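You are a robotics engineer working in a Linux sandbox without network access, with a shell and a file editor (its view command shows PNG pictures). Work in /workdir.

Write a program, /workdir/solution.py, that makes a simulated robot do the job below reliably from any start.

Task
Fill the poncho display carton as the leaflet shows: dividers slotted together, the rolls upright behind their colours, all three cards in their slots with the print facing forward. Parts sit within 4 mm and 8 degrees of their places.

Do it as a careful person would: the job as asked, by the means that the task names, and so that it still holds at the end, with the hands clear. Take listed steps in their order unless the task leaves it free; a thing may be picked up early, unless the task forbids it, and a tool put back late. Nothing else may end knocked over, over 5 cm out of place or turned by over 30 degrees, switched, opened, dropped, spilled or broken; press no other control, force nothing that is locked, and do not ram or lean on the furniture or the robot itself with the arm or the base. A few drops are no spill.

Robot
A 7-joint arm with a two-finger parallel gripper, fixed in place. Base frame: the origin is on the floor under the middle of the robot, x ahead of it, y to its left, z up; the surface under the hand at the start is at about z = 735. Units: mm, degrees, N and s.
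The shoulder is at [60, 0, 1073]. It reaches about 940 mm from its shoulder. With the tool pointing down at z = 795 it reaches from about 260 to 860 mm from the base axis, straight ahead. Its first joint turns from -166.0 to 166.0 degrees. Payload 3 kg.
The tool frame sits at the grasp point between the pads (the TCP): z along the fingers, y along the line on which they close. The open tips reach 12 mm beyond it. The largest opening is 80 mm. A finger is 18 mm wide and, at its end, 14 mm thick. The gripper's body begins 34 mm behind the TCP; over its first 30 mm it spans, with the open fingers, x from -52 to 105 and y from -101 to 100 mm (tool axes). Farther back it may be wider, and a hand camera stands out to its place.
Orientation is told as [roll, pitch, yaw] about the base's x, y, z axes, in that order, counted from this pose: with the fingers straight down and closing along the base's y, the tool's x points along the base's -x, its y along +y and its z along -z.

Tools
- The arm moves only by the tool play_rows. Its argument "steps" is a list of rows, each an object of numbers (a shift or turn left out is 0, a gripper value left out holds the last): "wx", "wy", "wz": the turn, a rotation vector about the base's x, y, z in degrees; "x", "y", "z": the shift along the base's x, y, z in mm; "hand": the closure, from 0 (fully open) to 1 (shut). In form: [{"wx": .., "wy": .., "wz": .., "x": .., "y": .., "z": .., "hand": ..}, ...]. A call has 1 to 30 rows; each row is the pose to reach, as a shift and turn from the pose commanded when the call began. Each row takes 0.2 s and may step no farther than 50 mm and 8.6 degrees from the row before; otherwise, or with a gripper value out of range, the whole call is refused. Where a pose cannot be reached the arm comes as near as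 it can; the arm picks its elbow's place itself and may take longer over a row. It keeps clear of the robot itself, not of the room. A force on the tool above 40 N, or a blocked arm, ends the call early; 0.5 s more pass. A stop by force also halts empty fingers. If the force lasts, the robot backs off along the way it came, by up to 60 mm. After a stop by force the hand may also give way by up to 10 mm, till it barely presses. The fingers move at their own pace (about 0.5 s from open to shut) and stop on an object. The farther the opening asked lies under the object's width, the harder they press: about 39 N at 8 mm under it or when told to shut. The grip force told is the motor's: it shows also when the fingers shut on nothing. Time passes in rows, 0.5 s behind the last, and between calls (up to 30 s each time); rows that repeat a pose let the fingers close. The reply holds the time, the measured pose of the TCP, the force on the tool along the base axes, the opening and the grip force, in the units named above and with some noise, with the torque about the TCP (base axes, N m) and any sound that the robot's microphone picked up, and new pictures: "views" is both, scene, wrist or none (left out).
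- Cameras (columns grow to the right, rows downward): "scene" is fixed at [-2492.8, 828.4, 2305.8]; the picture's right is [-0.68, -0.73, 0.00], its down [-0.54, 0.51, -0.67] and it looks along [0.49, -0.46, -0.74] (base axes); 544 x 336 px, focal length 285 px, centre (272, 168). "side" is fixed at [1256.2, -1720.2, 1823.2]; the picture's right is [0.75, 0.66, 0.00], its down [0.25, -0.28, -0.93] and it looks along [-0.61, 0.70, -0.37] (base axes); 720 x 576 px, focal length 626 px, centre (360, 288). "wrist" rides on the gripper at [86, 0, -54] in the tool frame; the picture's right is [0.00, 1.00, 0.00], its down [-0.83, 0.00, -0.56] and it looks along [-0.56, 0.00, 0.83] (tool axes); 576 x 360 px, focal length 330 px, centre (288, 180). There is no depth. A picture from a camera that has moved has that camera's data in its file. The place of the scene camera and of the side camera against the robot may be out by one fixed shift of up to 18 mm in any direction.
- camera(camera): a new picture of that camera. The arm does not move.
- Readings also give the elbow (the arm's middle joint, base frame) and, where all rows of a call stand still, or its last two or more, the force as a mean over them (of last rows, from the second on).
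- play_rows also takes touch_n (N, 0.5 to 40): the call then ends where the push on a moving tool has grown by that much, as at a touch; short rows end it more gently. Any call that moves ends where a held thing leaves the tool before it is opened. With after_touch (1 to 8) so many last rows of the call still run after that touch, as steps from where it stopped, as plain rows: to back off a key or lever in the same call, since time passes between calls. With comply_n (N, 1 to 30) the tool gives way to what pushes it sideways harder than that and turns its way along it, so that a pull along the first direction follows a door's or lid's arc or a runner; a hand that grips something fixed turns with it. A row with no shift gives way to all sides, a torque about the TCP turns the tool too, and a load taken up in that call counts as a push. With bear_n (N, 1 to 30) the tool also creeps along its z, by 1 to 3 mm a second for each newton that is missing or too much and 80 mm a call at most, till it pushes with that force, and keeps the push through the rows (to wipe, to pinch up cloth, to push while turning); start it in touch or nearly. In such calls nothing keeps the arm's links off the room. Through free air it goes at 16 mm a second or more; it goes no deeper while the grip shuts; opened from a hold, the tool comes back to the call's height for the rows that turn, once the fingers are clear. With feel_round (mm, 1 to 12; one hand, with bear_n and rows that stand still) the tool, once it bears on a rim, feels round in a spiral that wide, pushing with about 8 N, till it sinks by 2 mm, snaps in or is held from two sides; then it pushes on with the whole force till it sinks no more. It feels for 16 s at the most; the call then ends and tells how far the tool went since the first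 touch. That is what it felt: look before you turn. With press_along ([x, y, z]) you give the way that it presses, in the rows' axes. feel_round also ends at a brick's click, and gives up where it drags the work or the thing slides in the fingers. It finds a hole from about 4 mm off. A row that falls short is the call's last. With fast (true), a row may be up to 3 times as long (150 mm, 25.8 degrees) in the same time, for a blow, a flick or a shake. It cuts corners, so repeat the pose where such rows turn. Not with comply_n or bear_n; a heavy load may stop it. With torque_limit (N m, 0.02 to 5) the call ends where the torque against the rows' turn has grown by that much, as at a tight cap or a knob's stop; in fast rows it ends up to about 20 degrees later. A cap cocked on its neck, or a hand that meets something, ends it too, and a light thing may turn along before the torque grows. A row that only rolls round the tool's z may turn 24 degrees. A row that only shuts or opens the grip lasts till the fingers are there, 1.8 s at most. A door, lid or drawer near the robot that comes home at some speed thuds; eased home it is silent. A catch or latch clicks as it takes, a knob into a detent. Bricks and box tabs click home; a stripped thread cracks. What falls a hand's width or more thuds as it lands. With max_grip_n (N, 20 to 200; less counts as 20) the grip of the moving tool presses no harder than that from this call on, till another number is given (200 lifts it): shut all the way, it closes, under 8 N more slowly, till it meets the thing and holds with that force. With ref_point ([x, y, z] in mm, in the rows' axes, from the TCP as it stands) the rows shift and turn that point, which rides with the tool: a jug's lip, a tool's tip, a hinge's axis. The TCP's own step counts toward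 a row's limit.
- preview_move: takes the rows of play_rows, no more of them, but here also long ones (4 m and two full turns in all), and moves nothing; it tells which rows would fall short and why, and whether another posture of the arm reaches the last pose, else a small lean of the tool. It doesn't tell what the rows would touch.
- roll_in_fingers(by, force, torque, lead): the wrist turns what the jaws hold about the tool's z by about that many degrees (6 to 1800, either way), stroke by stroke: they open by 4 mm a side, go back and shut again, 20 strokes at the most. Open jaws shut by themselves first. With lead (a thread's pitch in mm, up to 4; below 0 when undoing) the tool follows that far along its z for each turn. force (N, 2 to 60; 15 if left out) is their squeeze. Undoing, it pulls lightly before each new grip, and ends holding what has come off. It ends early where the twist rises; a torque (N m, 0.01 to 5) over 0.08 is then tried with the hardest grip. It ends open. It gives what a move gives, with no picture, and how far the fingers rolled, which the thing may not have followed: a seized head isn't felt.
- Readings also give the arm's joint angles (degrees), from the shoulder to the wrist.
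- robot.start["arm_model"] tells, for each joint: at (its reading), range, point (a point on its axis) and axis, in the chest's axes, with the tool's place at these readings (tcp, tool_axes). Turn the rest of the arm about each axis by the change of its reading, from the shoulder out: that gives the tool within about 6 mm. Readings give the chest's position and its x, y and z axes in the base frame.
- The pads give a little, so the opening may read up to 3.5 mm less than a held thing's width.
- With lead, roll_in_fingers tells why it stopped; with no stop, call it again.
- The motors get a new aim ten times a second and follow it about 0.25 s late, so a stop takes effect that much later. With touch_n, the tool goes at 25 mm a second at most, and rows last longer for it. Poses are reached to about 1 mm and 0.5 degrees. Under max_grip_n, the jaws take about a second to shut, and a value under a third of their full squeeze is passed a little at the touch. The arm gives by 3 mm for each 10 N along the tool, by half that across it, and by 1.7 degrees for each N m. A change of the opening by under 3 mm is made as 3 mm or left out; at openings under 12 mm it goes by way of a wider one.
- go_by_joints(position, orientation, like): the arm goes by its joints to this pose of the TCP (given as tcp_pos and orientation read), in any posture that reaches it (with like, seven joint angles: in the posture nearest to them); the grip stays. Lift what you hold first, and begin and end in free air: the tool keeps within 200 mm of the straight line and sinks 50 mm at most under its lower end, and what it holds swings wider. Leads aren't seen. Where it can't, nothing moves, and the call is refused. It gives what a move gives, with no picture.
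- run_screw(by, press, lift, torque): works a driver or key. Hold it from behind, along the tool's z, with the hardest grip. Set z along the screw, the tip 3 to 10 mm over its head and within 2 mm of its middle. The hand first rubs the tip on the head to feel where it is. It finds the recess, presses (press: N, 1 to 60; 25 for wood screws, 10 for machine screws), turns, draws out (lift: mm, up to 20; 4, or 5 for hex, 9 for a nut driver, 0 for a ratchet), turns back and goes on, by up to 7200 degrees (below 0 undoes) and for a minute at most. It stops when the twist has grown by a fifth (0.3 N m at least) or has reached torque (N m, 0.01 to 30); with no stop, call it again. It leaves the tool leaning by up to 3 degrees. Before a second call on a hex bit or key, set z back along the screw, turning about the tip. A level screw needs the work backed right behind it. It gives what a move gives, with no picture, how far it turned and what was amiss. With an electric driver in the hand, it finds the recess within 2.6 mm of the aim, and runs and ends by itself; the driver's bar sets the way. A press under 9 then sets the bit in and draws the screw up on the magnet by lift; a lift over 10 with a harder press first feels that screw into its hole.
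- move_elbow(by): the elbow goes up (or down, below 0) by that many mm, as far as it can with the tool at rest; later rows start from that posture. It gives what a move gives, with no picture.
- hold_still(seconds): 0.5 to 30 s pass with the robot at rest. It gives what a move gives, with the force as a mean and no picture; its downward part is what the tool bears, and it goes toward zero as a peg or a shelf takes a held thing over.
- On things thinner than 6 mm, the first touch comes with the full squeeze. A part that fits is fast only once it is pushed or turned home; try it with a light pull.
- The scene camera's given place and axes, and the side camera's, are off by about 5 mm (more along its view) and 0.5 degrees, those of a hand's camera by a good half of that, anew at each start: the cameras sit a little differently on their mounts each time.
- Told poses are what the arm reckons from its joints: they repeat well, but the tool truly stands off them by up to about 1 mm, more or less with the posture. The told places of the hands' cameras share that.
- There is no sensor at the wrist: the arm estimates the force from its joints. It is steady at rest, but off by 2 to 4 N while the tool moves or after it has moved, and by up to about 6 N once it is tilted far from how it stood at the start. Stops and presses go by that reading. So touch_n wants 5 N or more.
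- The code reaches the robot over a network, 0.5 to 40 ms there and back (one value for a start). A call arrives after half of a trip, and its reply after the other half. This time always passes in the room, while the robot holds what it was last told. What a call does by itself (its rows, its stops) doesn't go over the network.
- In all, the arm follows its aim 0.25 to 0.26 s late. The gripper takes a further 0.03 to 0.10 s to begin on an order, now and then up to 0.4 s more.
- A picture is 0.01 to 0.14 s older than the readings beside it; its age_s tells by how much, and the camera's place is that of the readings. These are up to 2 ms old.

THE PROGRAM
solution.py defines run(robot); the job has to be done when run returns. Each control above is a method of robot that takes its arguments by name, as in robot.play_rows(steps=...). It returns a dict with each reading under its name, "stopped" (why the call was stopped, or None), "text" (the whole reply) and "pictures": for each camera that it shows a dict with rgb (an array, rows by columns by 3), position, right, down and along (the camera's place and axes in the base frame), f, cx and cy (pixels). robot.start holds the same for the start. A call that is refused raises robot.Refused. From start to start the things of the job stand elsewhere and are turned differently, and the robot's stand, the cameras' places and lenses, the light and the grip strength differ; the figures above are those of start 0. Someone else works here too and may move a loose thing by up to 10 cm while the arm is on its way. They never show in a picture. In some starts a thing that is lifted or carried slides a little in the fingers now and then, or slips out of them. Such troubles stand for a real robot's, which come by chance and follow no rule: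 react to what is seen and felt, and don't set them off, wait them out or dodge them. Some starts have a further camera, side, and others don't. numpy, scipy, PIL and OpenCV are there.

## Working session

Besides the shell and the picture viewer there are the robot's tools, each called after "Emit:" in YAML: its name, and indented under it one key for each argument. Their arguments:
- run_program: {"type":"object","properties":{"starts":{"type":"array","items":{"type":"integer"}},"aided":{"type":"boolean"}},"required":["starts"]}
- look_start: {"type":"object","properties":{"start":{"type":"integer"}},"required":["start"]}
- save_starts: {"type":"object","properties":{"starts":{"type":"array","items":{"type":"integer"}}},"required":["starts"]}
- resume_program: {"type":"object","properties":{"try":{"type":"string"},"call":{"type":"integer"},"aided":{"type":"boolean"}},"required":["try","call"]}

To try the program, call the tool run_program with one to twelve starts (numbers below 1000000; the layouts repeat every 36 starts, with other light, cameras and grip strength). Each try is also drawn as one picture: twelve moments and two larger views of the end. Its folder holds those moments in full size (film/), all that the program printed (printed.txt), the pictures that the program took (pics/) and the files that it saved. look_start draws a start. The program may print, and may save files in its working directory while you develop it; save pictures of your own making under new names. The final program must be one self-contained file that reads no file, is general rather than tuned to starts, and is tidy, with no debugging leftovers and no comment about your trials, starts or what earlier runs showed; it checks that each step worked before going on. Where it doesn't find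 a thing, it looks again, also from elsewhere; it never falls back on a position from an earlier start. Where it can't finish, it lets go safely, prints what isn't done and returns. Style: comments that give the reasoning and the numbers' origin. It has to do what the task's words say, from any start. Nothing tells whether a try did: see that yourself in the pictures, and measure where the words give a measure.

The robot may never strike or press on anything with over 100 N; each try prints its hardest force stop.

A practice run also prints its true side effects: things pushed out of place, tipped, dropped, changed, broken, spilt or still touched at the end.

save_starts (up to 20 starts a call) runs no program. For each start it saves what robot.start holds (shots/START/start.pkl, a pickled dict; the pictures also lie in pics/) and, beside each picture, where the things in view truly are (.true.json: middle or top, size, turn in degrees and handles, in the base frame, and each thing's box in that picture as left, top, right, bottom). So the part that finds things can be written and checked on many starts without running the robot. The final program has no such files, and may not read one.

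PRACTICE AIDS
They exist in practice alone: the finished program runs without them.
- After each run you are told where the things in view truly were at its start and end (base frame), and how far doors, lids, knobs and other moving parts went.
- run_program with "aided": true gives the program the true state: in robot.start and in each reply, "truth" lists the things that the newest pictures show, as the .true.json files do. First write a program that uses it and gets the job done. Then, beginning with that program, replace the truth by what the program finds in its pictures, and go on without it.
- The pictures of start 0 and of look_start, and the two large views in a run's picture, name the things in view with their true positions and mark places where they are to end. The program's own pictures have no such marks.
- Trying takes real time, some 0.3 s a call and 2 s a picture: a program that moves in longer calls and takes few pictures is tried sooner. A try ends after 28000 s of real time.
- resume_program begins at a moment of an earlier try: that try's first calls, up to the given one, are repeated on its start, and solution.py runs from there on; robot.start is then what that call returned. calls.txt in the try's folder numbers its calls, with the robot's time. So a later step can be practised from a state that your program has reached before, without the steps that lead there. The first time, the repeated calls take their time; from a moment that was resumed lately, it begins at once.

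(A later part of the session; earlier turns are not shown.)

Emit:
run_program:
  starts: [128,129,130,131,132,133,134,135,136,137]
  aided: true

```text
start 128: the program ran to its end; ended at 1150 s after 366 calls; force stops 0; side effects: poncho long1 on the floor; picture: runs/021_start128/film.png
truly, at the start (base frame, mm): long divider middle [60.0, 590.0, 774.0], turned -45.0 degrees; long divider middle [91.0, 621.0, 774.0], turned -45.0 degrees; short divider middle [121.0, 651.0, 774.0], turned -45.0 degrees; short divider middle [151.0, 682.0, 774.0], turned -45.0 degrees; short divider middle [182.0, 712.0, 774.0], turned -45.0 degrees; yellow poncho roll middle [511.0, 141.0, 796.0], turned 24.0 degrees; yellow poncho roll middle [571.0, 328.0, 796.0], turned -51.0 degrees; yellow poncho roll middle [397.0, 270.0, 796.0], turned -70.0 degrees; red poncho roll middle [571.0, 212.0, 796.0], turned -35.0 degrees; red poncho roll middle [629.0, 386.0, 796.0], turned -50.0 degrees; red poncho roll middle [455.0, 328.0, 796.0], turned -69.0 degrees; blue poncho roll middle [641.0, 273.0, 796.0], turned 58.0 degrees; blue poncho roll middle [455.0, 212.0, 796.0], turned -53.0 degrees; blue poncho roll middle [513.0, 386.0, 796.0], turned -68.0 degrees; green poncho roll middle [687.0, 328.0, 796.0], turned -33.0 degrees; green poncho roll middle [513.0, 270.0, 796.0], turned -52.0 degrees
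truly, at the end (base frame, mm): long divider middle [384.0, 524.0, 778.0], turned -45.0 degrees; long divider middle [32.0, 276.0, 1.0], turned -20.0 degrees; short divider middle [121.0, 652.0, 774.0], turned -45.0 degrees; short divider middle [152.0, 682.0, 774.0], turned -45.0 degrees; short divider middle [182.0, 712.0, 774.0], turned -45.0 degrees; yellow poncho roll middle [511.0, 141.0, 796.0], turned 24.0 degrees; yellow poncho roll middle [571.0, 328.0, 796.0], turned -51.0 degrees; yellow poncho roll middle [397.0, 270.0, 796.0], turned -70.0 degrees; red poncho roll middle [571.0, 212.0, 796.0], turned -35.0 degrees; red poncho roll middle [629.0, 386.0, 796.0], turned -50.0 degrees; red poncho roll middle [455.0, 328.0, 796.0], turned -69.0 degrees; blue poncho roll middle [641.0, 273.0, 796.0], turned 58.0 degrees; blue poncho roll middle [455.0, 212.0, 796.0], turned -53.0 degrees; blue poncho roll middle [513.0, 386.0, 796.0], turned -68.0 degrees; green poncho roll middle [687.0, 328.0, 796.0], turned -33.0 degrees; green poncho roll middle [513.0, 270.0, 796.0], turned -52.0 degrees
solution.py:569: RuntimeWarning: overflow encountered in add
  fresh = ((inner[..., 2] + outer[..., 2] - 2 * gap - 2) / 3).clip(0.35, 1)
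solution.py:494: RuntimeWarning: divide by zero encountered in divide
  pixels = seen[..., :2] * (view.focal / seen[..., 2:]) + view.centre
_fallen_sheet
    raise Stuck(f'the {sheet.name} was not found')
<run_path>.Stuck: the front long divider was not found

start 129: the program ran to its end; ended at 1633 s after 542 calls; force stops 0; side effects: poncho cross0 on the floor; picture: runs/021_start129/film.png
truly, at the start (base frame, mm): long divider middle [60.0, 520.0, 774.0], turned -45.0 degrees; long divider middle [91.0, 550.0, 774.0], turned -45.0 degrees; short divider middle [121.0, 581.0, 774.0], turned -45.0 degrees; short divider middle [151.0, 611.0, 774.0], turned -45.0 degrees; short divider middle [182.0, 641.0, 774.0], turned -45.0 degrees; yellow poncho roll middle [513.0, 83.0, 796.0], turned -36.0 degrees; yellow poncho roll middle [593.0, 252.0, 796.0], turned -164.0 degrees; yellow poncho roll middle [397.0, 199.0, 796.0], turned -70.0 degrees; red poncho roll middle [571.0, 141.0, 796.0], turned -35.0 degrees; red poncho roll middle [629.0, 315.0, 796.0], turned -50.0 degrees; red poncho roll middle [455.0, 257.0, 796.0], turned -69.0 degrees; blue poncho roll middle [653.0, 197.0, 796.0], turned -120.0 degrees; blue poncho roll middle [455.0, 141.0, 796.0], turned -53.0 degrees; blue poncho roll middle [513.0, 315.0, 796.0], turned -68.0 degrees; green poncho roll middle [709.0, 257.0, 796.0], turned 41.0 degrees; green poncho roll middle [513.0, 199.0, 796.0], turned -52.0 degrees
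truly, at the end (base frame, mm): long divider middle [383.0, 454.0, 778.0], turned -45.0 degrees; long divider middle [346.0, 416.0, 778.0], turned -45.0 degrees; short divider middle [-303.0, 163.0, 1.0], turned -94.0 degrees; short divider middle [151.0, 611.0, 774.0], turned -45.0 degrees; short divider middle [182.0, 641.0, 774.0], turned -45.0 degrees; yellow poncho roll middle [513.0, 83.0, 796.0], turned -36.0 degrees; yellow poncho roll middle [593.0, 252.0, 796.0], turned -164.0 degrees; yellow poncho roll middle [397.0, 199.0, 796.0], turned -70.0 degrees; red poncho roll middle [571.0, 141.0, 796.0], turned -35.0 degrees; red poncho roll middle [629.0, 315.0, 796.0], turned -50.0 degrees; red poncho roll middle [455.0, 257.0, 796.0], turned -69.0 degrees; blue poncho roll middle [653.0, 197.0, 796.0], turned -120.0 degrees; blue poncho roll middle [455.0, 141.0, 796.0], turned -53.0 degrees; blue poncho roll middle [513.0, 315.0, 796.0], turned -68.0 degrees; green poncho roll middle [709.0, 257.0, 796.0], turned 41.0 degrees; green poncho roll middle [513.0, 199.0, 796.0], turned -52.0 degrees
solution.py:494: RuntimeWarning: divide by zero encountered in divide
  pixels = seen[..., :2] * (view.focal / seen[..., 2:]) + view.centre
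_fallen_sheet
    raise Stuck(f'the {sheet.name} was not found')
<run_path>.Stuck: the left short divider was not found

start 130: the program ran to its end; ended at 269 s after 88 calls; force stops 0; side effects: none; picture: runs/021_start130/film.png
truly, at the start (base frame, mm): long divider middle [95.0, 626.0, 774.0], turned -45.0 degrees; long divider middle [126.0, 656.0, 774.0], turned -45.0 degrees; short divider middle [156.0, 687.0, 774.0], turned -45.0 degrees; short divider middle [187.0, 717.0, 774.0], turned -45.0 degrees; short divider middle [217.0, 747.0, 774.0], turned -45.0 degrees; yellow poncho roll middle [549.0, 189.0, 796.0], turned -36.0 degrees; yellow poncho roll middle [607.0, 363.0, 796.0], turned -51.0 degrees; yellow poncho roll middle [428.0, 317.0, 796.0], turned 11.0 degrees; red poncho roll middle [607.0, 247.0, 796.0], turned -35.0 degrees; red poncho roll middle [646.0, 416.0, 796.0], turned -139.0 degrees; red poncho roll middle [491.0, 363.0, 796.0], turned -69.0 degrees; blue poncho roll middle [665.0, 305.0, 796.0], turned -34.0 degrees; blue poncho roll middle [491.0, 247.0, 796.0], turned -53.0 degrees; blue poncho roll middle [549.0, 421.0, 796.0], turned -68.0 degrees; green poncho roll middle [723.0, 363.0, 796.0], turned -33.0 degrees; green poncho roll middle [538.0, 301.0, 796.0], turned -112.0 degrees
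truly, at the end (base frame, mm): long divider middle [73.0, 601.0, 748.0], turned -45.0 degrees; long divider middle [126.0, 656.0, 774.0], turned -45.0 degrees; short divider middle [156.0, 687.0, 774.0], turned -45.0 degrees; short divider middle [187.0, 717.0, 774.0], turned -45.0 degrees; short divider middle [217.0, 747.0, 774.0], turned -45.0 degrees; yellow poncho roll middle [549.0, 189.0, 796.0], turned -36.0 degrees; yellow poncho roll middle [607.0, 363.0, 796.0], turned -51.0 degrees; yellow poncho roll middle [428.0, 317.0, 796.0], turned 11.0 degrees; red poncho roll middle [607.0, 247.0, 796.0], turned -35.0 degrees; red poncho roll middle [646.0, 416.0, 796.0], turned -139.0 degrees; red poncho roll middle [491.0, 363.0, 796.0], turned -69.0 degrees; blue poncho roll middle [665.0, 305.0, 796.0], turned -34.0 degrees; blue poncho roll middle [491.0, 247.0, 796.0], turned -53.0 degrees; blue poncho roll middle [549.0, 421.0, 796.0], turned -68.0 degrees; green poncho roll middle [723.0, 363.0, 796.0], turned -33.0 degrees; green poncho roll middle [538.0, 301.0, 796.0], turned -112.0 degrees
py", line 869, in find_mat
    raise Trouble('the stands were not found')
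<run_path>.Trouble: the stands were not found

start 131: the program ran to its end; ended at 315 s after 128 calls; force stops 0; side effects: poncho long0 is still touched; picture: runs/021_start131/film.png
truly, at the start (base frame, mm): long divider middle [-11.0, 590.0, 774.0], turned -45.0 degrees; long divider middle [20.0, 621.0, 774.0], turned -45.0 degrees; short divider middle [50.0, 651.0, 774.0], turned -45.0 degrees; short divider middle [81.0, 682.0, 774.0], turned -45.0 degrees; short divider middle [111.0, 712.0, 774.0], turned -45.0 degrees; yellow poncho roll middle [450.0, 148.0, 796.0], turned 34.0 degrees; yellow poncho roll middle [501.0, 328.0, 796.0], turned -51.0 degrees; yellow poncho roll middle [327.0, 270.0, 796.0], turned -70.0 degrees; red poncho roll middle [501.0, 212.0, 796.0], turned -35.0 degrees; red poncho roll middle [559.0, 386.0, 796.0], turned -50.0 degrees; red poncho roll middle [385.0, 328.0, 796.0], turned -69.0 degrees; blue poncho roll middle [559.0, 270.0, 796.0], turned -34.0 degrees; blue poncho roll middle [385.0, 212.0, 796.0], turned -53.0 degrees; blue poncho roll middle [443.0, 386.0, 796.0], turned -68.0 degrees; green poncho roll middle [617.0, 328.0, 796.0], turned -33.0 degrees; green poncho roll middle [443.0, 270.0, 796.0], turned -52.0 degrees
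truly, at the end (base frame, mm): long divider middle [-11.0, 590.0, 896.0], turned 26.0 degrees; long divider middle [20.0, 621.0, 774.0], turned -45.0 degrees; short divider middle [50.0, 651.0, 774.0], turned -45.0 degrees; short divider middle [81.0, 682.0, 774.0], turned -45.0 degrees; short divider middle [111.0, 712.0, 774.0], turned -45.0 degrees; yellow poncho roll middle [450.0, 148.0, 796.0], turned 34.0 degrees; yellow poncho roll middle [501.0, 328.0, 796.0], turned -51.0 degrees; yellow poncho roll middle [327.0, 270.0, 796.0], turned -70.0 degrees; red poncho roll middle [501.0, 212.0, 796.0], turned -35.0 degrees; red poncho roll middle [559.0, 386.0, 796.0], turned -50.0 degrees; red poncho roll middle [385.0, 328.0, 796.0], turned -69.0 degrees; blue poncho roll middle [559.0, 270.0, 796.0], turned -34.0 degrees; blue poncho roll middle [385.0, 212.0, 796.0], turned -53.0 degrees; blue poncho roll middle [443.0, 386.0, 796.0], turned -68.0 degrees; green poncho roll middle [617.0, 328.0, 796.0], turned -33.0 degrees; green poncho roll middle [443.0, 270.0, 796.0], turned -52.0 degrees
line 787, in free_spot
    raise Trouble('there is no room on the mat')
<run_path>.Trouble: there is no room on the mat

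start 132: the program ran to its end; ended at 636 s after 234 calls; force stops 0; side effects: poncho long0 is still touched; picture: runs/021_start132/film.png
truly, at the start (base frame, mm): long divider middle [95.0, 626.0, 774.0], turned -45.0 degrees; long divider middle [126.0, 656.0, 774.0], turned -45.0 degrees; short divider middle [156.0, 687.0, 774.0], turned -45.0 degrees; short divider middle [187.0, 717.0, 774.0], turned -45.0 degrees; short divider middle [217.0, 747.0, 774.0], turned -45.0 degrees; yellow poncho roll middle [549.0, 189.0, 796.0], turned -36.0 degrees; yellow poncho roll middle [607.0, 363.0, 796.0], turned -51.0 degrees; yellow poncho roll middle [433.0, 305.0, 796.0], turned -70.0 degrees; red poncho roll middle [607.0, 247.0, 796.0], turned -35.0 degrees; red poncho roll middle [665.0, 421.0, 796.0], turned -50.0 degrees; red poncho roll middle [491.0, 363.0, 796.0], turned -69.0 degrees; blue poncho roll middle [665.0, 305.0, 796.0], turned -34.0 degrees; blue poncho roll middle [491.0, 247.0, 796.0], turned -53.0 degrees; blue poncho roll middle [534.0, 426.0, 796.0], turned 10.0 degrees; green poncho roll middle [723.0, 363.0, 796.0], turned -33.0 degrees; green poncho roll middle [549.0, 305.0, 796.0], turned -52.0 degrees
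truly, at the end (base frame, mm): long divider middle [358.0, 532.0, 849.0], turned -35.0 degrees; long divider middle [126.0, 656.0, 774.0], turned -45.0 degrees; short divider middle [156.0, 687.0, 774.0], turned -45.0 degrees; short divider middle [187.0, 717.0, 774.0], turned -45.0 degrees; short divider middle [217.0, 747.0, 774.0], turned -45.0 degrees; yellow poncho roll middle [549.0, 190.0, 796.0], turned -36.0 degrees; yellow poncho roll middle [607.0, 363.0, 796.0], turned -51.0 degrees; yellow poncho roll middle [433.0, 305.0, 796.0], turned -70.0 degrees; red poncho roll middle [607.0, 247.0, 796.0], turned -35.0 degrees; red poncho roll middle [665.0, 421.0, 796.0], turned -50.0 degrees; red poncho roll middle [491.0, 363.0, 796.0], turned -69.0 degrees; blue poncho roll middle [665.0, 305.0, 796.0], turned -34.0 degrees; blue poncho roll middle [491.0, 247.0, 796.0], turned -53.0 degrees; blue poncho roll middle [534.0, 426.0, 796.0], turned 10.0 degrees; green poncho roll middle [723.0, 363.0, 796.0], turned -33.0 degrees; green poncho roll middle [549.0, 305.0, 796.0], turned -52.0 degrees
line 787, in free_spot
    raise Trouble('there is no room on the mat')
<run_path>.Trouble: there is no room on the mat

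start 133: the program ran to its end; ended at 207 s after 88 calls; force stops 0; side effects: poncho long0 is still touched; picture: runs/021_start133/film.png
truly, at the start (base frame, mm): long divider middle [202.0, 590.0, 774.0], turned -45.0 degrees; long divider middle [232.0, 621.0, 774.0], turned -45.0 degrees; short divider middle [262.0, 651.0, 774.0], turned -45.0 degrees; short divider middle [293.0, 682.0, 774.0], turned -45.0 degrees; short divider middle [323.0, 712.0, 774.0], turned -45.0 degrees; yellow poncho roll middle [655.0, 154.0, 796.0], turned -36.0 degrees; yellow poncho roll middle [713.0, 328.0, 796.0], turned -51.0 degrees; yellow poncho roll middle [540.0, 288.0, 796.0], turned -52.0 degrees; red poncho roll middle [713.0, 212.0, 796.0], turned -35.0 degrees; red poncho roll middle [771.0, 386.0, 796.0], turned -50.0 degrees; red poncho roll middle [597.0, 328.0, 796.0], turned -69.0 degrees; blue poncho roll middle [771.0, 270.0, 796.0], turned -34.0 degrees; blue poncho roll middle [597.0, 212.0, 796.0], turned -53.0 degrees; blue poncho roll middle [655.0, 386.0, 796.0], turned -68.0 degrees; green poncho roll middle [829.0, 328.0, 796.0], turned -33.0 degrees; green poncho roll middle [655.0, 270.0, 796.0], turned -52.0 degrees
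truly, at the end (base frame, mm): long divider middle [444.0, 486.0, 895.0], turned -29.0 degrees; long divider middle [232.0, 621.0, 774.0], turned -45.0 degrees; short divider middle [262.0, 651.0, 774.0], turned -45.0 degrees; short divider middle [293.0, 682.0, 774.0], turned -45.0 degrees; short divider middle [323.0, 712.0, 774.0], turned -45.0 degrees; yellow poncho roll middle [655.0, 154.0, 796.0], turned -36.0 degrees; yellow poncho roll middle [713.0, 328.0, 796.0], turned -51.0 degrees; yellow poncho roll middle [540.0, 288.0, 796.0], turned -52.0 degrees; red poncho roll middle [713.0, 212.0, 796.0], turned -35.0 degrees; red poncho roll middle [771.0, 386.0, 796.0], turned -50.0 degrees; red poncho roll middle [597.0, 328.0, 796.0], turned -69.0 degrees; blue poncho roll middle [771.0, 270.0, 796.0], turned -34.0 degrees; blue poncho roll middle [597.0, 212.0, 796.0], turned -53.0 degrees; blue poncho roll middle [655.0, 386.0, 796.0], turned -68.0 degrees; green poncho roll middle [829.0, 328.0, 796.0], turned -33.0 degrees; green poncho roll middle [655.0, 270.0, 796.0], turned -52.0 degrees
line 787, in free_spot
    raise Trouble('there is no room on the mat')
<run_path>.Trouble: there is no room on the mat

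start 134: the program ran to its end; ended at 1231 s after 415 calls; force stops 0; side effects: none; picture: runs/021_start134/film.png
truly, at the start (base frame, mm): long divider middle [95.0, 484.0, 774.0], turned -45.0 degrees; long divider middle [126.0, 515.0, 774.0], turned -45.0 degrees; short divider middle [156.0, 545.0, 774.0], turned -45.0 degrees; short divider middle [187.0, 576.0, 774.0], turned -45.0 degrees; short divider middle [217.0, 606.0, 774.0], turned -45.0 degrees; yellow poncho roll middle [549.0, 48.0, 796.0], turned -36.0 degrees; yellow poncho roll middle [607.0, 222.0, 796.0], turned -51.0 degrees; yellow poncho roll middle [433.0, 164.0, 796.0], turned -70.0 degrees; red poncho roll middle [607.0, 106.0, 796.0], turned -35.0 degrees; red poncho roll middle [681.0, 281.0, 796.0], turned -52.0 degrees; red poncho roll middle [491.0, 222.0, 796.0], turned -69.0 degrees; blue poncho roll middle [665.0, 164.0, 796.0], turned -34.0 degrees; blue poncho roll middle [491.0, 106.0, 796.0], turned -53.0 degrees; blue poncho roll middle [549.0, 280.0, 796.0], turned -68.0 degrees; green poncho roll middle [723.0, 222.0, 796.0], turned -33.0 degrees; green poncho roll middle [549.0, 164.0, 796.0], turned -52.0 degrees
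truly, at the end (base frame, mm): long divider middle [418.0, 417.0, 778.0], turned -45.0 degrees; long divider middle [380.0, 379.0, 778.0], turned -45.0 degrees; short divider middle [362.0, 436.0, 778.0], turned -135.0 degrees; short divider middle [70.0, 461.0, 746.0], turned -45.0 degrees; short divider middle [217.0, 606.0, 774.0], turned -45.0 degrees; yellow poncho roll middle [549.0, 48.0, 796.0], turned -36.0 degrees; yellow poncho roll middle [607.0, 222.0, 796.0], turned -51.0 degrees; yellow poncho roll middle [433.0, 164.0, 796.0], turned -70.0 degrees; red poncho roll middle [607.0, 106.0, 796.0], turned -35.0 degrees; red poncho roll middle [681.0, 281.0, 796.0], turned -52.0 degrees; red poncho roll middle [491.0, 222.0, 796.0], turned -69.0 degrees; blue poncho roll middle [665.0, 164.0, 796.0], turned -34.0 degrees; blue poncho roll middle [491.0, 106.0, 796.0], turned -53.0 degrees; blue poncho roll middle [549.0, 280.0, 796.0], turned -68.0 degrees; green poncho roll middle [723.0, 222.0, 796.0], turned -33.0 degrees; green poncho roll middle [549.0, 164.0, 796.0], turned -52.0 degrees
allen_sheet
    raise Stuck(f'the {sheet.name} was not found')
<run_path>.Stuck: the middle short divider was not found

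start 135: the program ran to its end; ended at 1161 s after 379 calls; force stops 0; side effects: poncho cross1 on the floor; picture: runs/021_start135/film.png
truly, at the start (base frame, mm): long divider middle [95.0, 555.0, 774.0], turned -45.0 degrees; long divider middle [126.0, 585.0, 774.0], turned -45.0 degrees; short divider middle [156.0, 616.0, 774.0], turned -45.0 degrees; short divider middle [187.0, 646.0, 774.0], turned -45.0 degrees; short divider middle [217.0, 677.0, 774.0], turned -45.0 degrees; yellow poncho roll middle [549.0, 119.0, 796.0], turned -36.0 degrees; yellow poncho roll middle [607.0, 293.0, 796.0], turned -51.0 degrees; yellow poncho roll middle [433.0, 235.0, 796.0], turned -70.0 degrees; red poncho roll middle [607.0, 177.0, 796.0], turned -35.0 degrees; red poncho roll middle [665.0, 351.0, 796.0], turned -50.0 degrees; red poncho roll middle [491.0, 293.0, 796.0], turned -69.0 degrees; blue poncho roll middle [665.0, 235.0, 796.0], turned -34.0 degrees; blue poncho roll middle [491.0, 177.0, 796.0], turned -53.0 degrees; blue poncho roll middle [549.0, 351.0, 796.0], turned -68.0 degrees; green poncho roll middle [723.0, 293.0, 796.0], turned -33.0 degrees; green poncho roll middle [549.0, 235.0, 796.0], turned -52.0 degrees
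truly, at the end (base frame, mm): long divider middle [419.0, 488.0, 778.0], turned -45.0 degrees; long divider middle [382.0, 450.0, 778.0], turned -45.0 degrees; short divider middle [363.0, 506.0, 778.0], turned -135.0 degrees; short divider middle [-129.0, 282.0, 1.0], turned -142.0 degrees; short divider middle [217.0, 677.0, 774.0], turned -45.0 degrees; yellow poncho roll middle [549.0, 119.0, 796.0], turned -36.0 degrees; yellow poncho roll middle [607.0, 293.0, 796.0], turned -51.0 degrees; yellow poncho roll middle [433.0, 235.0, 796.0], turned -70.0 degrees; red poncho roll middle [607.0, 177.0, 796.0], turned -35.0 degrees; red poncho roll middle [665.0, 351.0, 796.0], turned -50.0 degrees; red poncho roll middle [491.0, 293.0, 796.0], turned -69.0 degrees; blue poncho roll middle [665.0, 235.0, 796.0], turned -34.0 degrees; blue poncho roll middle [491.0, 177.0, 796.0], turned -53.0 degrees; blue poncho roll middle [549.0, 351.0, 796.0], turned -68.0 degrees; green poncho roll middle [723.0, 293.0, 796.0], turned -33.0 degrees; green poncho roll middle [549.0, 235.0, 796.0], turned -52.0 degrees
allen_sheet
    raise Stuck(f'the {sheet.name} was not found')
<run_path>.Stuck: the middle short divider was not found

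start 136: the program ran to its end; ended at 990 s after 312 calls; force stops 0; side effects: poncho cross1 on the floor; picture: runs/021_start136/film.png
truly, at the start (base frame, mm): long divider middle [95.0, 484.0, 774.0], turned -45.0 degrees; long divider middle [126.0, 515.0, 774.0], turned -45.0 degrees; short divider middle [156.0, 545.0, 774.0], turned -45.0 degrees; short divider middle [187.0, 576.0, 774.0], turned -45.0 degrees; short divider middle [217.0, 606.0, 774.0], turned -45.0 degrees; yellow poncho roll middle [549.0, 48.0, 796.0], turned -36.0 degrees; yellow poncho roll middle [607.0, 222.0, 796.0], turned -51.0 degrees; yellow poncho roll middle [433.0, 164.0, 796.0], turned -70.0 degrees; red poncho roll middle [607.0, 106.0, 796.0], turned -35.0 degrees; red poncho roll middle [665.0, 280.0, 796.0], turned -50.0 degrees; red poncho roll middle [491.0, 222.0, 796.0], turned -69.0 degrees; blue poncho roll middle [665.0, 164.0, 796.0], turned -34.0 degrees; blue poncho roll middle [491.0, 106.0, 796.0], turned -53.0 degrees; blue poncho roll middle [549.0, 280.0, 796.0], turned -68.0 degrees; green poncho roll middle [743.0, 214.0, 796.0], turned 66.0 degrees; green poncho roll middle [549.0, 164.0, 796.0], turned -52.0 degrees
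truly, at the end (base frame, mm): long divider middle [419.0, 416.0, 778.0], turned -44.0 degrees; long divider middle [382.0, 379.0, 778.0], turned -45.0 degrees; short divider middle [363.0, 435.0, 778.0], turned -135.0 degrees; short divider middle [73.0, 395.0, 1.0], turned 1.0 degrees; short divider middle [217.0, 606.0, 774.0], turned -45.0 degrees; yellow poncho roll middle [549.0, 48.0, 796.0], turned -36.0 degrees; yellow poncho roll middle [607.0, 222.0, 796.0], turned -51.0 degrees; yellow poncho roll middle [433.0, 164.0, 796.0], turned -70.0 degrees; red poncho roll middle [607.0, 106.0, 796.0], turned -35.0 degrees; red poncho roll middle [665.0, 280.0, 796.0], turned -50.0 degrees; red poncho roll middle [491.0, 222.0, 796.0], turned -69.0 degrees; blue poncho roll middle [665.0, 164.0, 796.0], turned -34.0 degrees; blue poncho roll middle [491.0, 106.0, 796.0], turned -53.0 degrees; blue poncho roll middle [549.0, 280.0, 796.0], turned -68.0 degrees; green poncho roll middle [743.0, 214.0, 796.0], turned 66.0 degrees; green poncho roll middle [549.0, 164.0, 796.0], turned -52.0 degrees
allen_sheet
    raise Stuck(f'the {sheet.name} was not found')
<run_path>.Stuck: the middle short divider was not found

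start 137: the program ran to its end; ended at 268 s after 90 calls; force stops 0; side effects: none; picture: runs/021_start137/film.png
truly, at the start (base frame, mm): long divider middle [95.0, 555.0, 774.0], turned -45.0 degrees; long divider middle [126.0, 585.0, 774.0], turned -45.0 degrees; short divider middle [156.0, 616.0, 774.0], turned -45.0 degrees; short divider middle [187.0, 646.0, 774.0], turned -45.0 degrees; short divider middle [217.0, 677.0, 774.0], turned -45.0 degrees; yellow poncho roll middle [549.0, 119.0, 796.0], turned -36.0 degrees; yellow poncho roll middle [607.0, 293.0, 796.0], turned -51.0 degrees; yellow poncho roll middle [433.0, 235.0, 796.0], turned -70.0 degrees; red poncho roll middle [607.0, 177.0, 796.0], turned -35.0 degrees; red poncho roll middle [665.0, 351.0, 796.0], turned -50.0 degrees; red poncho roll middle [491.0, 293.0, 796.0], turned -69.0 degrees; blue poncho roll middle [665.0, 235.0, 796.0], turned -34.0 degrees; blue poncho roll middle [491.0, 177.0, 796.0], turned -53.0 degrees; blue poncho roll middle [549.0, 351.0, 796.0], turned -68.0 degrees; green poncho roll middle [733.0, 291.0, 796.0], turned 24.0 degrees; green poncho roll middle [549.0, 235.0, 796.0], turned -52.0 degrees
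truly, at the end (base frame, mm): long divider middle [70.0, 534.0, 748.0], turned -45.0 degrees; long divider middle [126.0, 585.0, 774.0], turned -45.0 degrees; short divider middle [156.0, 616.0, 774.0], turned -45.0 degrees; short divider middle [187.0, 646.0, 774.0], turned -45.0 degrees; short divider middle [217.0, 677.0, 774.0], turned -45.0 degrees; yellow poncho roll middle [549.0, 119.0, 796.0], turned -36.0 degrees; yellow poncho roll middle [607.0, 293.0, 796.0], turned -51.0 degrees; yellow poncho roll middle [433.0, 235.0, 796.0], turned -70.0 degrees; red poncho roll middle [607.0, 177.0, 796.0], turned -35.0 degrees; red poncho roll middle [665.0, 351.0, 796.0], turned -50.0 degrees; red poncho roll middle [491.0, 293.0, 796.0], turned -69.0 degrees; blue poncho roll middle [665.0, 235.0, 796.0], turned -34.0 degrees; blue poncho roll middle [491.0, 177.0, 796.0], turned -53.0 degrees; blue poncho roll middle [549.0, 351.0, 796.0], turned -68.0 degrees; green poncho roll middle [733.0, 291.0, 796.0], turned 24.0 degrees; green poncho roll middle [549.0, 235.0, 796.0], turned -52.0 degrees
py", line 869, in find_mat
    raise Trouble('the stands were not found')
<run_path>.Trouble: the stands were not found
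```

```bash
cd /workdir; python3 dev/rec.py 021
```

```text
021_start128 364 =bl-0 
  DROP fl@63 F29(-39,142,63|0,-1,.1|0,-.1,-1)0.74 R@88(w55 o80 g-70,44 z-.6,-.1,-.8) SCOOP MISSED F37(-48,145,63|-.1,-1,.1|0,-.1,-1)0.69 R@118(w55 o80 g-7,51 z-.5,-.1,-.8) SCOOP MISSED F45(-56,145,63|-.1,-1,.1|0,-.1,-1)0.67 R@148(w55 o80 g-14,44 z-.6,0,-.8) SCOOP MISSED F53(-72,146,64|0,-1,.1|0,.1,1)0.71 R@178(w45 o50 g98,44 z-.1,.6,-.8) SCOOP MISSED F61(-116,157,8|0,-1,-.1|0,-.1,1)0.72 P@208(-16,-48) F67(-127,108,7|0,-1,-.1|0,.1,-1)0.81 P@229(-50,1) F73(-133,108,7|0,1,.1|0,.1,-1)0.80 P@250(-50,-1) F79(-161,105,7|-.1,1,.1|0,.1,-1)0.74 P@271(-50,-6) <280  heard: thud, thud> F85(-421,227,28|-.3,-.9,.2|.3,-.2,-.9)0.47 REFUSED F90(-337,216,144|-.2,.8,.6|.9,0,.4)0.48 F95(-338,212,148|-.2,.8,.5|1,.1,.2)0.50 REFUSED F100(2,-8,57|0,-1,-.1|0,.1,-1)0.46 F105(3,-8,56|0,-1,-.1|0,.1,-1)0.47 F110(-33,-22,134|0,.8,.7|0,.7,-.8)0.44 F115(-301,53,11|-.3,-.9,-.1|0,.1,-1)0.48 F120(0,4,46|0,-1,.1|-.5,-.1,-.8)0.44 T@364[the front long divider was not found] !!<run_path>.Stuck: the front long divider was not found
021_start129 542 =bl0 
  DROP fl@61 F28(-40,141,63|0,-1,.1|0,.1,1)0.75 R@86(w45 o80 g98,44 z-.7,-.1,-.7) SCOOP MISSED F36(-52,140,63|-.1,-1,.1|0,-.1,-1)0.69 R@116(w55 o80 g-7,51 z-.6,-.1,-.8) SCOOP MISSED F44(-62,140,63|0,-1,.1|0,.1,1)0.68 R@146(w55 o80 g-21,51 z-.6,0,-.8) SCOOP MISSED F52(-71,140,64|0,-1,.1|0,.1,1)0.71 R@176(w45 o80 g-98,12 z.2,-.7,-.7) SCOOP MISSED F60(-58,122,65|0,1,-.1|0,.1,1)0.69 R@205(w30 o80 g-84,44 z0,.8,-.6) L6 S0:12 S-1:-0 F69(-113,272,107|0,0,-1|1,0,0)0.66 R@248(w0 o16 g-28,44 z0,-1,-.3) L-1 S0:12 S-1:12 S1:12 S-2:12 S2:12 L0 S0:12 S-1:12 S1:12 S-2:12 S2:12 L-0 S0:0 F78(-112,273,28|0,1,0|1,0,0)0.71 =fl0 
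  DROP ls@354 F94(-98,274,13|0,1,0|0,0,-1)0.84 F99(-99,275,12|0,-1,0|0,0,1)0.88 P@388(-50,-0) short(28,-0,1) F105(-121,274,12|0,-1,0|0,0,1)0.80 P@409(-50,-0) F111(-181,274,3|0,1,0|-.5,0,.9)0.70 P@430(-33,-0) F117(-191,274,-1|0,-1,0|.3,0,-.9)0.64 P@451(-14,-48) <458  heard: thud> F123(-210,407,122|.1,.9,-.3|.1,-.3,-.9)0.47 F128(-198,482,112|-.1,.9,-.5|0,-.5,-.9)0.43 F133(-199,517,56|0,.9,-.5|0,-.5,-.9)0.45 F138(-6,-33,52|0,1,-.1|-.1,-.1,-1)0.44 F143(27,-11,38|0,1,-.1|.9,0,.3)0.47 F148(30,-12,32|0,1,0|-1,0,-.2)0.47 F153(-140,354,48|.2,.8,-.5|.4,-.5,-.8)0.48 F158(-59,413,28|1,0,0|0,-1,-.1)0.50 T@542[the left short divider was not found] !!<run_path>.Stuck: the left short divider was not found
021_start130 88 
  DROP bl@34 T@58[the stands were not found] T@73[the stands were not found] T@88[the stands were not found] !!<run_path>.Trouble: the stands were not found
021_start131 128 
  DROP bl@36 F23(-22,25,39|-.1,-.9,-.3|0,.3,-.9)0.65 F28(-22,25,39|-.1,-.9,-.3|0,-.3,.9)0.72 R@71(w45 o50 g98,12 z-.1,-.5,-.9) L-1 S0:12 S-1:12 S1:0 F37(-156,274,110|0,0,1|-1,0,0)0.65 R@116(w0 o16 g-28,44 z0,1,.3) T@128[there is no room on the mat] !!<run_path>.Trouble: there is no room on the mat !!During handling of the above exception, another exception occurred: !!<run_path>.Trouble: there is no room on the mat
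021_start132 234 
  DROP bl@51 F31(-41,48,44|.1,.9,.4|0,.4,-.9)0.53 F36(-41,48,43|-.1,-.9,-.3|0,.3,-.9)0.63 R@86(w55 o50 g98,44 z-.6,.2,-.8) SCOOP MISSED F44(-48,39,41|0,-.9,-.3|0,.3,-.9)0.58 F49(-48,39,41|0,.9,.3|0,.3,-.9)0.60 R@127(w45 o80 g98,44 z-.6,-.1,-.8) SCOOP MISSED F57(-78,20,63|-.1,.9,.3|-1,0,-.2)0.58 F62(-77,20,61|.1,-.9,-.3|1,0,.1)0.62 R@167(w0 o50 g0,44 z.1,.3,-.9) SCOOP MISSED F70(-71,19,62|-.1,.9,.3|-.9,0,-.3)0.63 R@191(w0 o50 g0,44 z.3,.1,-.9) <200 ['pick_up', 'look'] stopped in row 1: the held thing left the tool; th> SCOOP MISSED F78(-56,19,56|-.3,.9,.3|.7,0,.7)0.71 R@215(w15 o26 g-84,44 z.5,-.1,-.9) T@234[there is no room on the mat] !!<run_path>.Trouble: there is no room on the mat !!During handling of the above exception, another exception occurred: !!<run_path>.Trouble: there is no room on the mat
021_start133 88 
  DROP bl@34 F22(-49,85,55|0,.9,.5|0,.5,-.9)0.56 F27(-49,85,55|0,-.9,-.5|0,.5,-.9)0.61 R@69(w45 o50 g-98,28 z-.5,-.1,-.8) T@88[there is no room on the mat] !!<run_path>.Trouble: there is no room on the mat !!During handling of the above exception, another exception occurred: !!<run_path>.Trouble: there is no room on the mat
021_start134 415 =bl57 MISSED L14 =bl0 
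  DROP fl@75 F31(-91,206,25|-.1,-1,0|.9,-.1,-.3)0.63 F36(-91,206,25|-.1,-1,0|-.9,.1,.3)0.65 R@110(w15 o16 g28,44 z0,0,-1) L-2 S0:12 S-1:12 S1:12 S-2:12 S2:12 L0 S0:12 S-1:12 S1:12 S-2:12 S2:12 L-0 S0:0 F45(-112,275,27|0,1,0|1,0,0)0.73 =fl-0 =ls0 
  DROP ms@248 F66(-56,276,12|0,1,0|0,0,-1)0.84 F71(-56,276,12|0,1,0|0,0,-1)0.87 P@282(-50,0) F77(-106,277,13|0,1,0|.1,0,-1)0.69 P@303(-50,0) F83(-156,278,12|0,-1,0|0,0,1)0.74 P@324(-50,0) F89(-191,277,-2|0,1,0|.3,0,-.9)0.51 F94(-191,278,-2|0,-1,0|.3,0,-.9)0.53 F99(-191,277,-2|0,1,0|.3,0,-.9)0.53 F104(-191,277,-2|0,1,0|.3,0,-.9)0.53 F109(-4,-28,45|0,1,-.2|-.2,-.2,-.9)0.52 F114(-7,-26,51|0,-1,.1|-.1,-.1,-1)0.49 F119(-166,285,118|.7,-.7,.1|.2,0,-1)0.54 F124(-53,409,24|-1,0,0|0,.9,.3)0.48 T@415[the middle short divider was not found] !!<run_path>.Stuck: the middle short divider was not found
021_start135 379 
  DROP bl@34 F22(-125,176,25|0,-1,0|-.9,0,.4)0.67 R@59(w15 o16 g-28,44 z-.1,0,-1) L-1 S0:12 S-1:-0 F31(-156,275,28|0,-1,0|-1,0,0)0.71 =bl-0 =fl-0 =ls0 
  DROP ms@190 F57(-75,209,14|-.4,-.9,0|-.1,0,1)0.71 F62(-74,208,14|.4,.9,0|0,0,1)0.74 P@225(-34,-37) F68(-74,208,13|-.4,-.9,0|0,0,1)0.71 P@246(-45,22) F74(-110,220,14|-.2,-1,0|0,0,-1)0.72 P@267(-49,12) F80(-159,232,13|.2,1,0|0,0,1)0.62 P@288(-49,12) <295  heard: thud> F86(-281,444,94|.3,.8,.6|1,-.2,-.2)0.50 F91(-182,427,68|-.3,.1,1|.1,1,-.1)0.43 F96(-165,427,68|-.3,.1,1|.1,1,0)0.46 F101(-256,11,132|.5,.8,.2|.8,-.3,-.5)0.48 F106(-282,7,132|.4,.8,.4|.8,-.1,-.5)0.60 F111(-1,-17,40|0,1,0|-.2,0,-1)0.44 F116(-164,291,89|-.7,.6,-.4|.2,-.4,-.9)0.65 F121(-51,409,28|-1,0,0|0,.9,.3)0.48 T@379[the middle short divider was not found] !!<run_path>.Stuck: the middle short divider was not found
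021_start136 312 =bl0 
  DROP fl@59 =fl-0 =ls-0 
  DROP ms@124 F39(-55,273,13|0,1,0|0,0,-1)0.82 F44(-56,274,12|0,1,0|0,0,-1)0.84 P@158(-50,-0) F50(-106,274,13|0,-1,0|0,0,1)0.69 P@179(-50,-0) F56(-156,273,12|0,-1,0|0,0,-1)0.75 P@200(-50,-0) F62(-191,273,-1|0,-1,0|.3,0,-.9)0.61 P@221(-15,-48) <229  heard: thud PIC 63> F68(-153,424,106|.1,.9,-.3|0,-.3,-.9)0.45 F73(-165,421,69|-.3,0,1|.1,1,0)0.43 F78(-138,422,72|-.2,0,1|.1,1,0)0.46 F83(-137,421,73|-.1,0,1|.1,1,0)0.53 F88(-108,421,74|-.2,0,1|.1,1,0)0.49 F93(-103,420,70|-.2,0,1|0,1,0)0.55 F98(-134,420,76|0,0,1|0,1,0)0.52 F103(-122,420,71|-.2,0,1|0,1,0)0.54 T@312[the middle short divider was not found] !!<run_path>.Stuck: the middle short divider was not found
021_start137 90 
  DROP bl@36 T@60[the stands were not found] T@75[the stands were not found] T@90[the stands were not found] !!<run_path>.Trouble: the stands were not found
```

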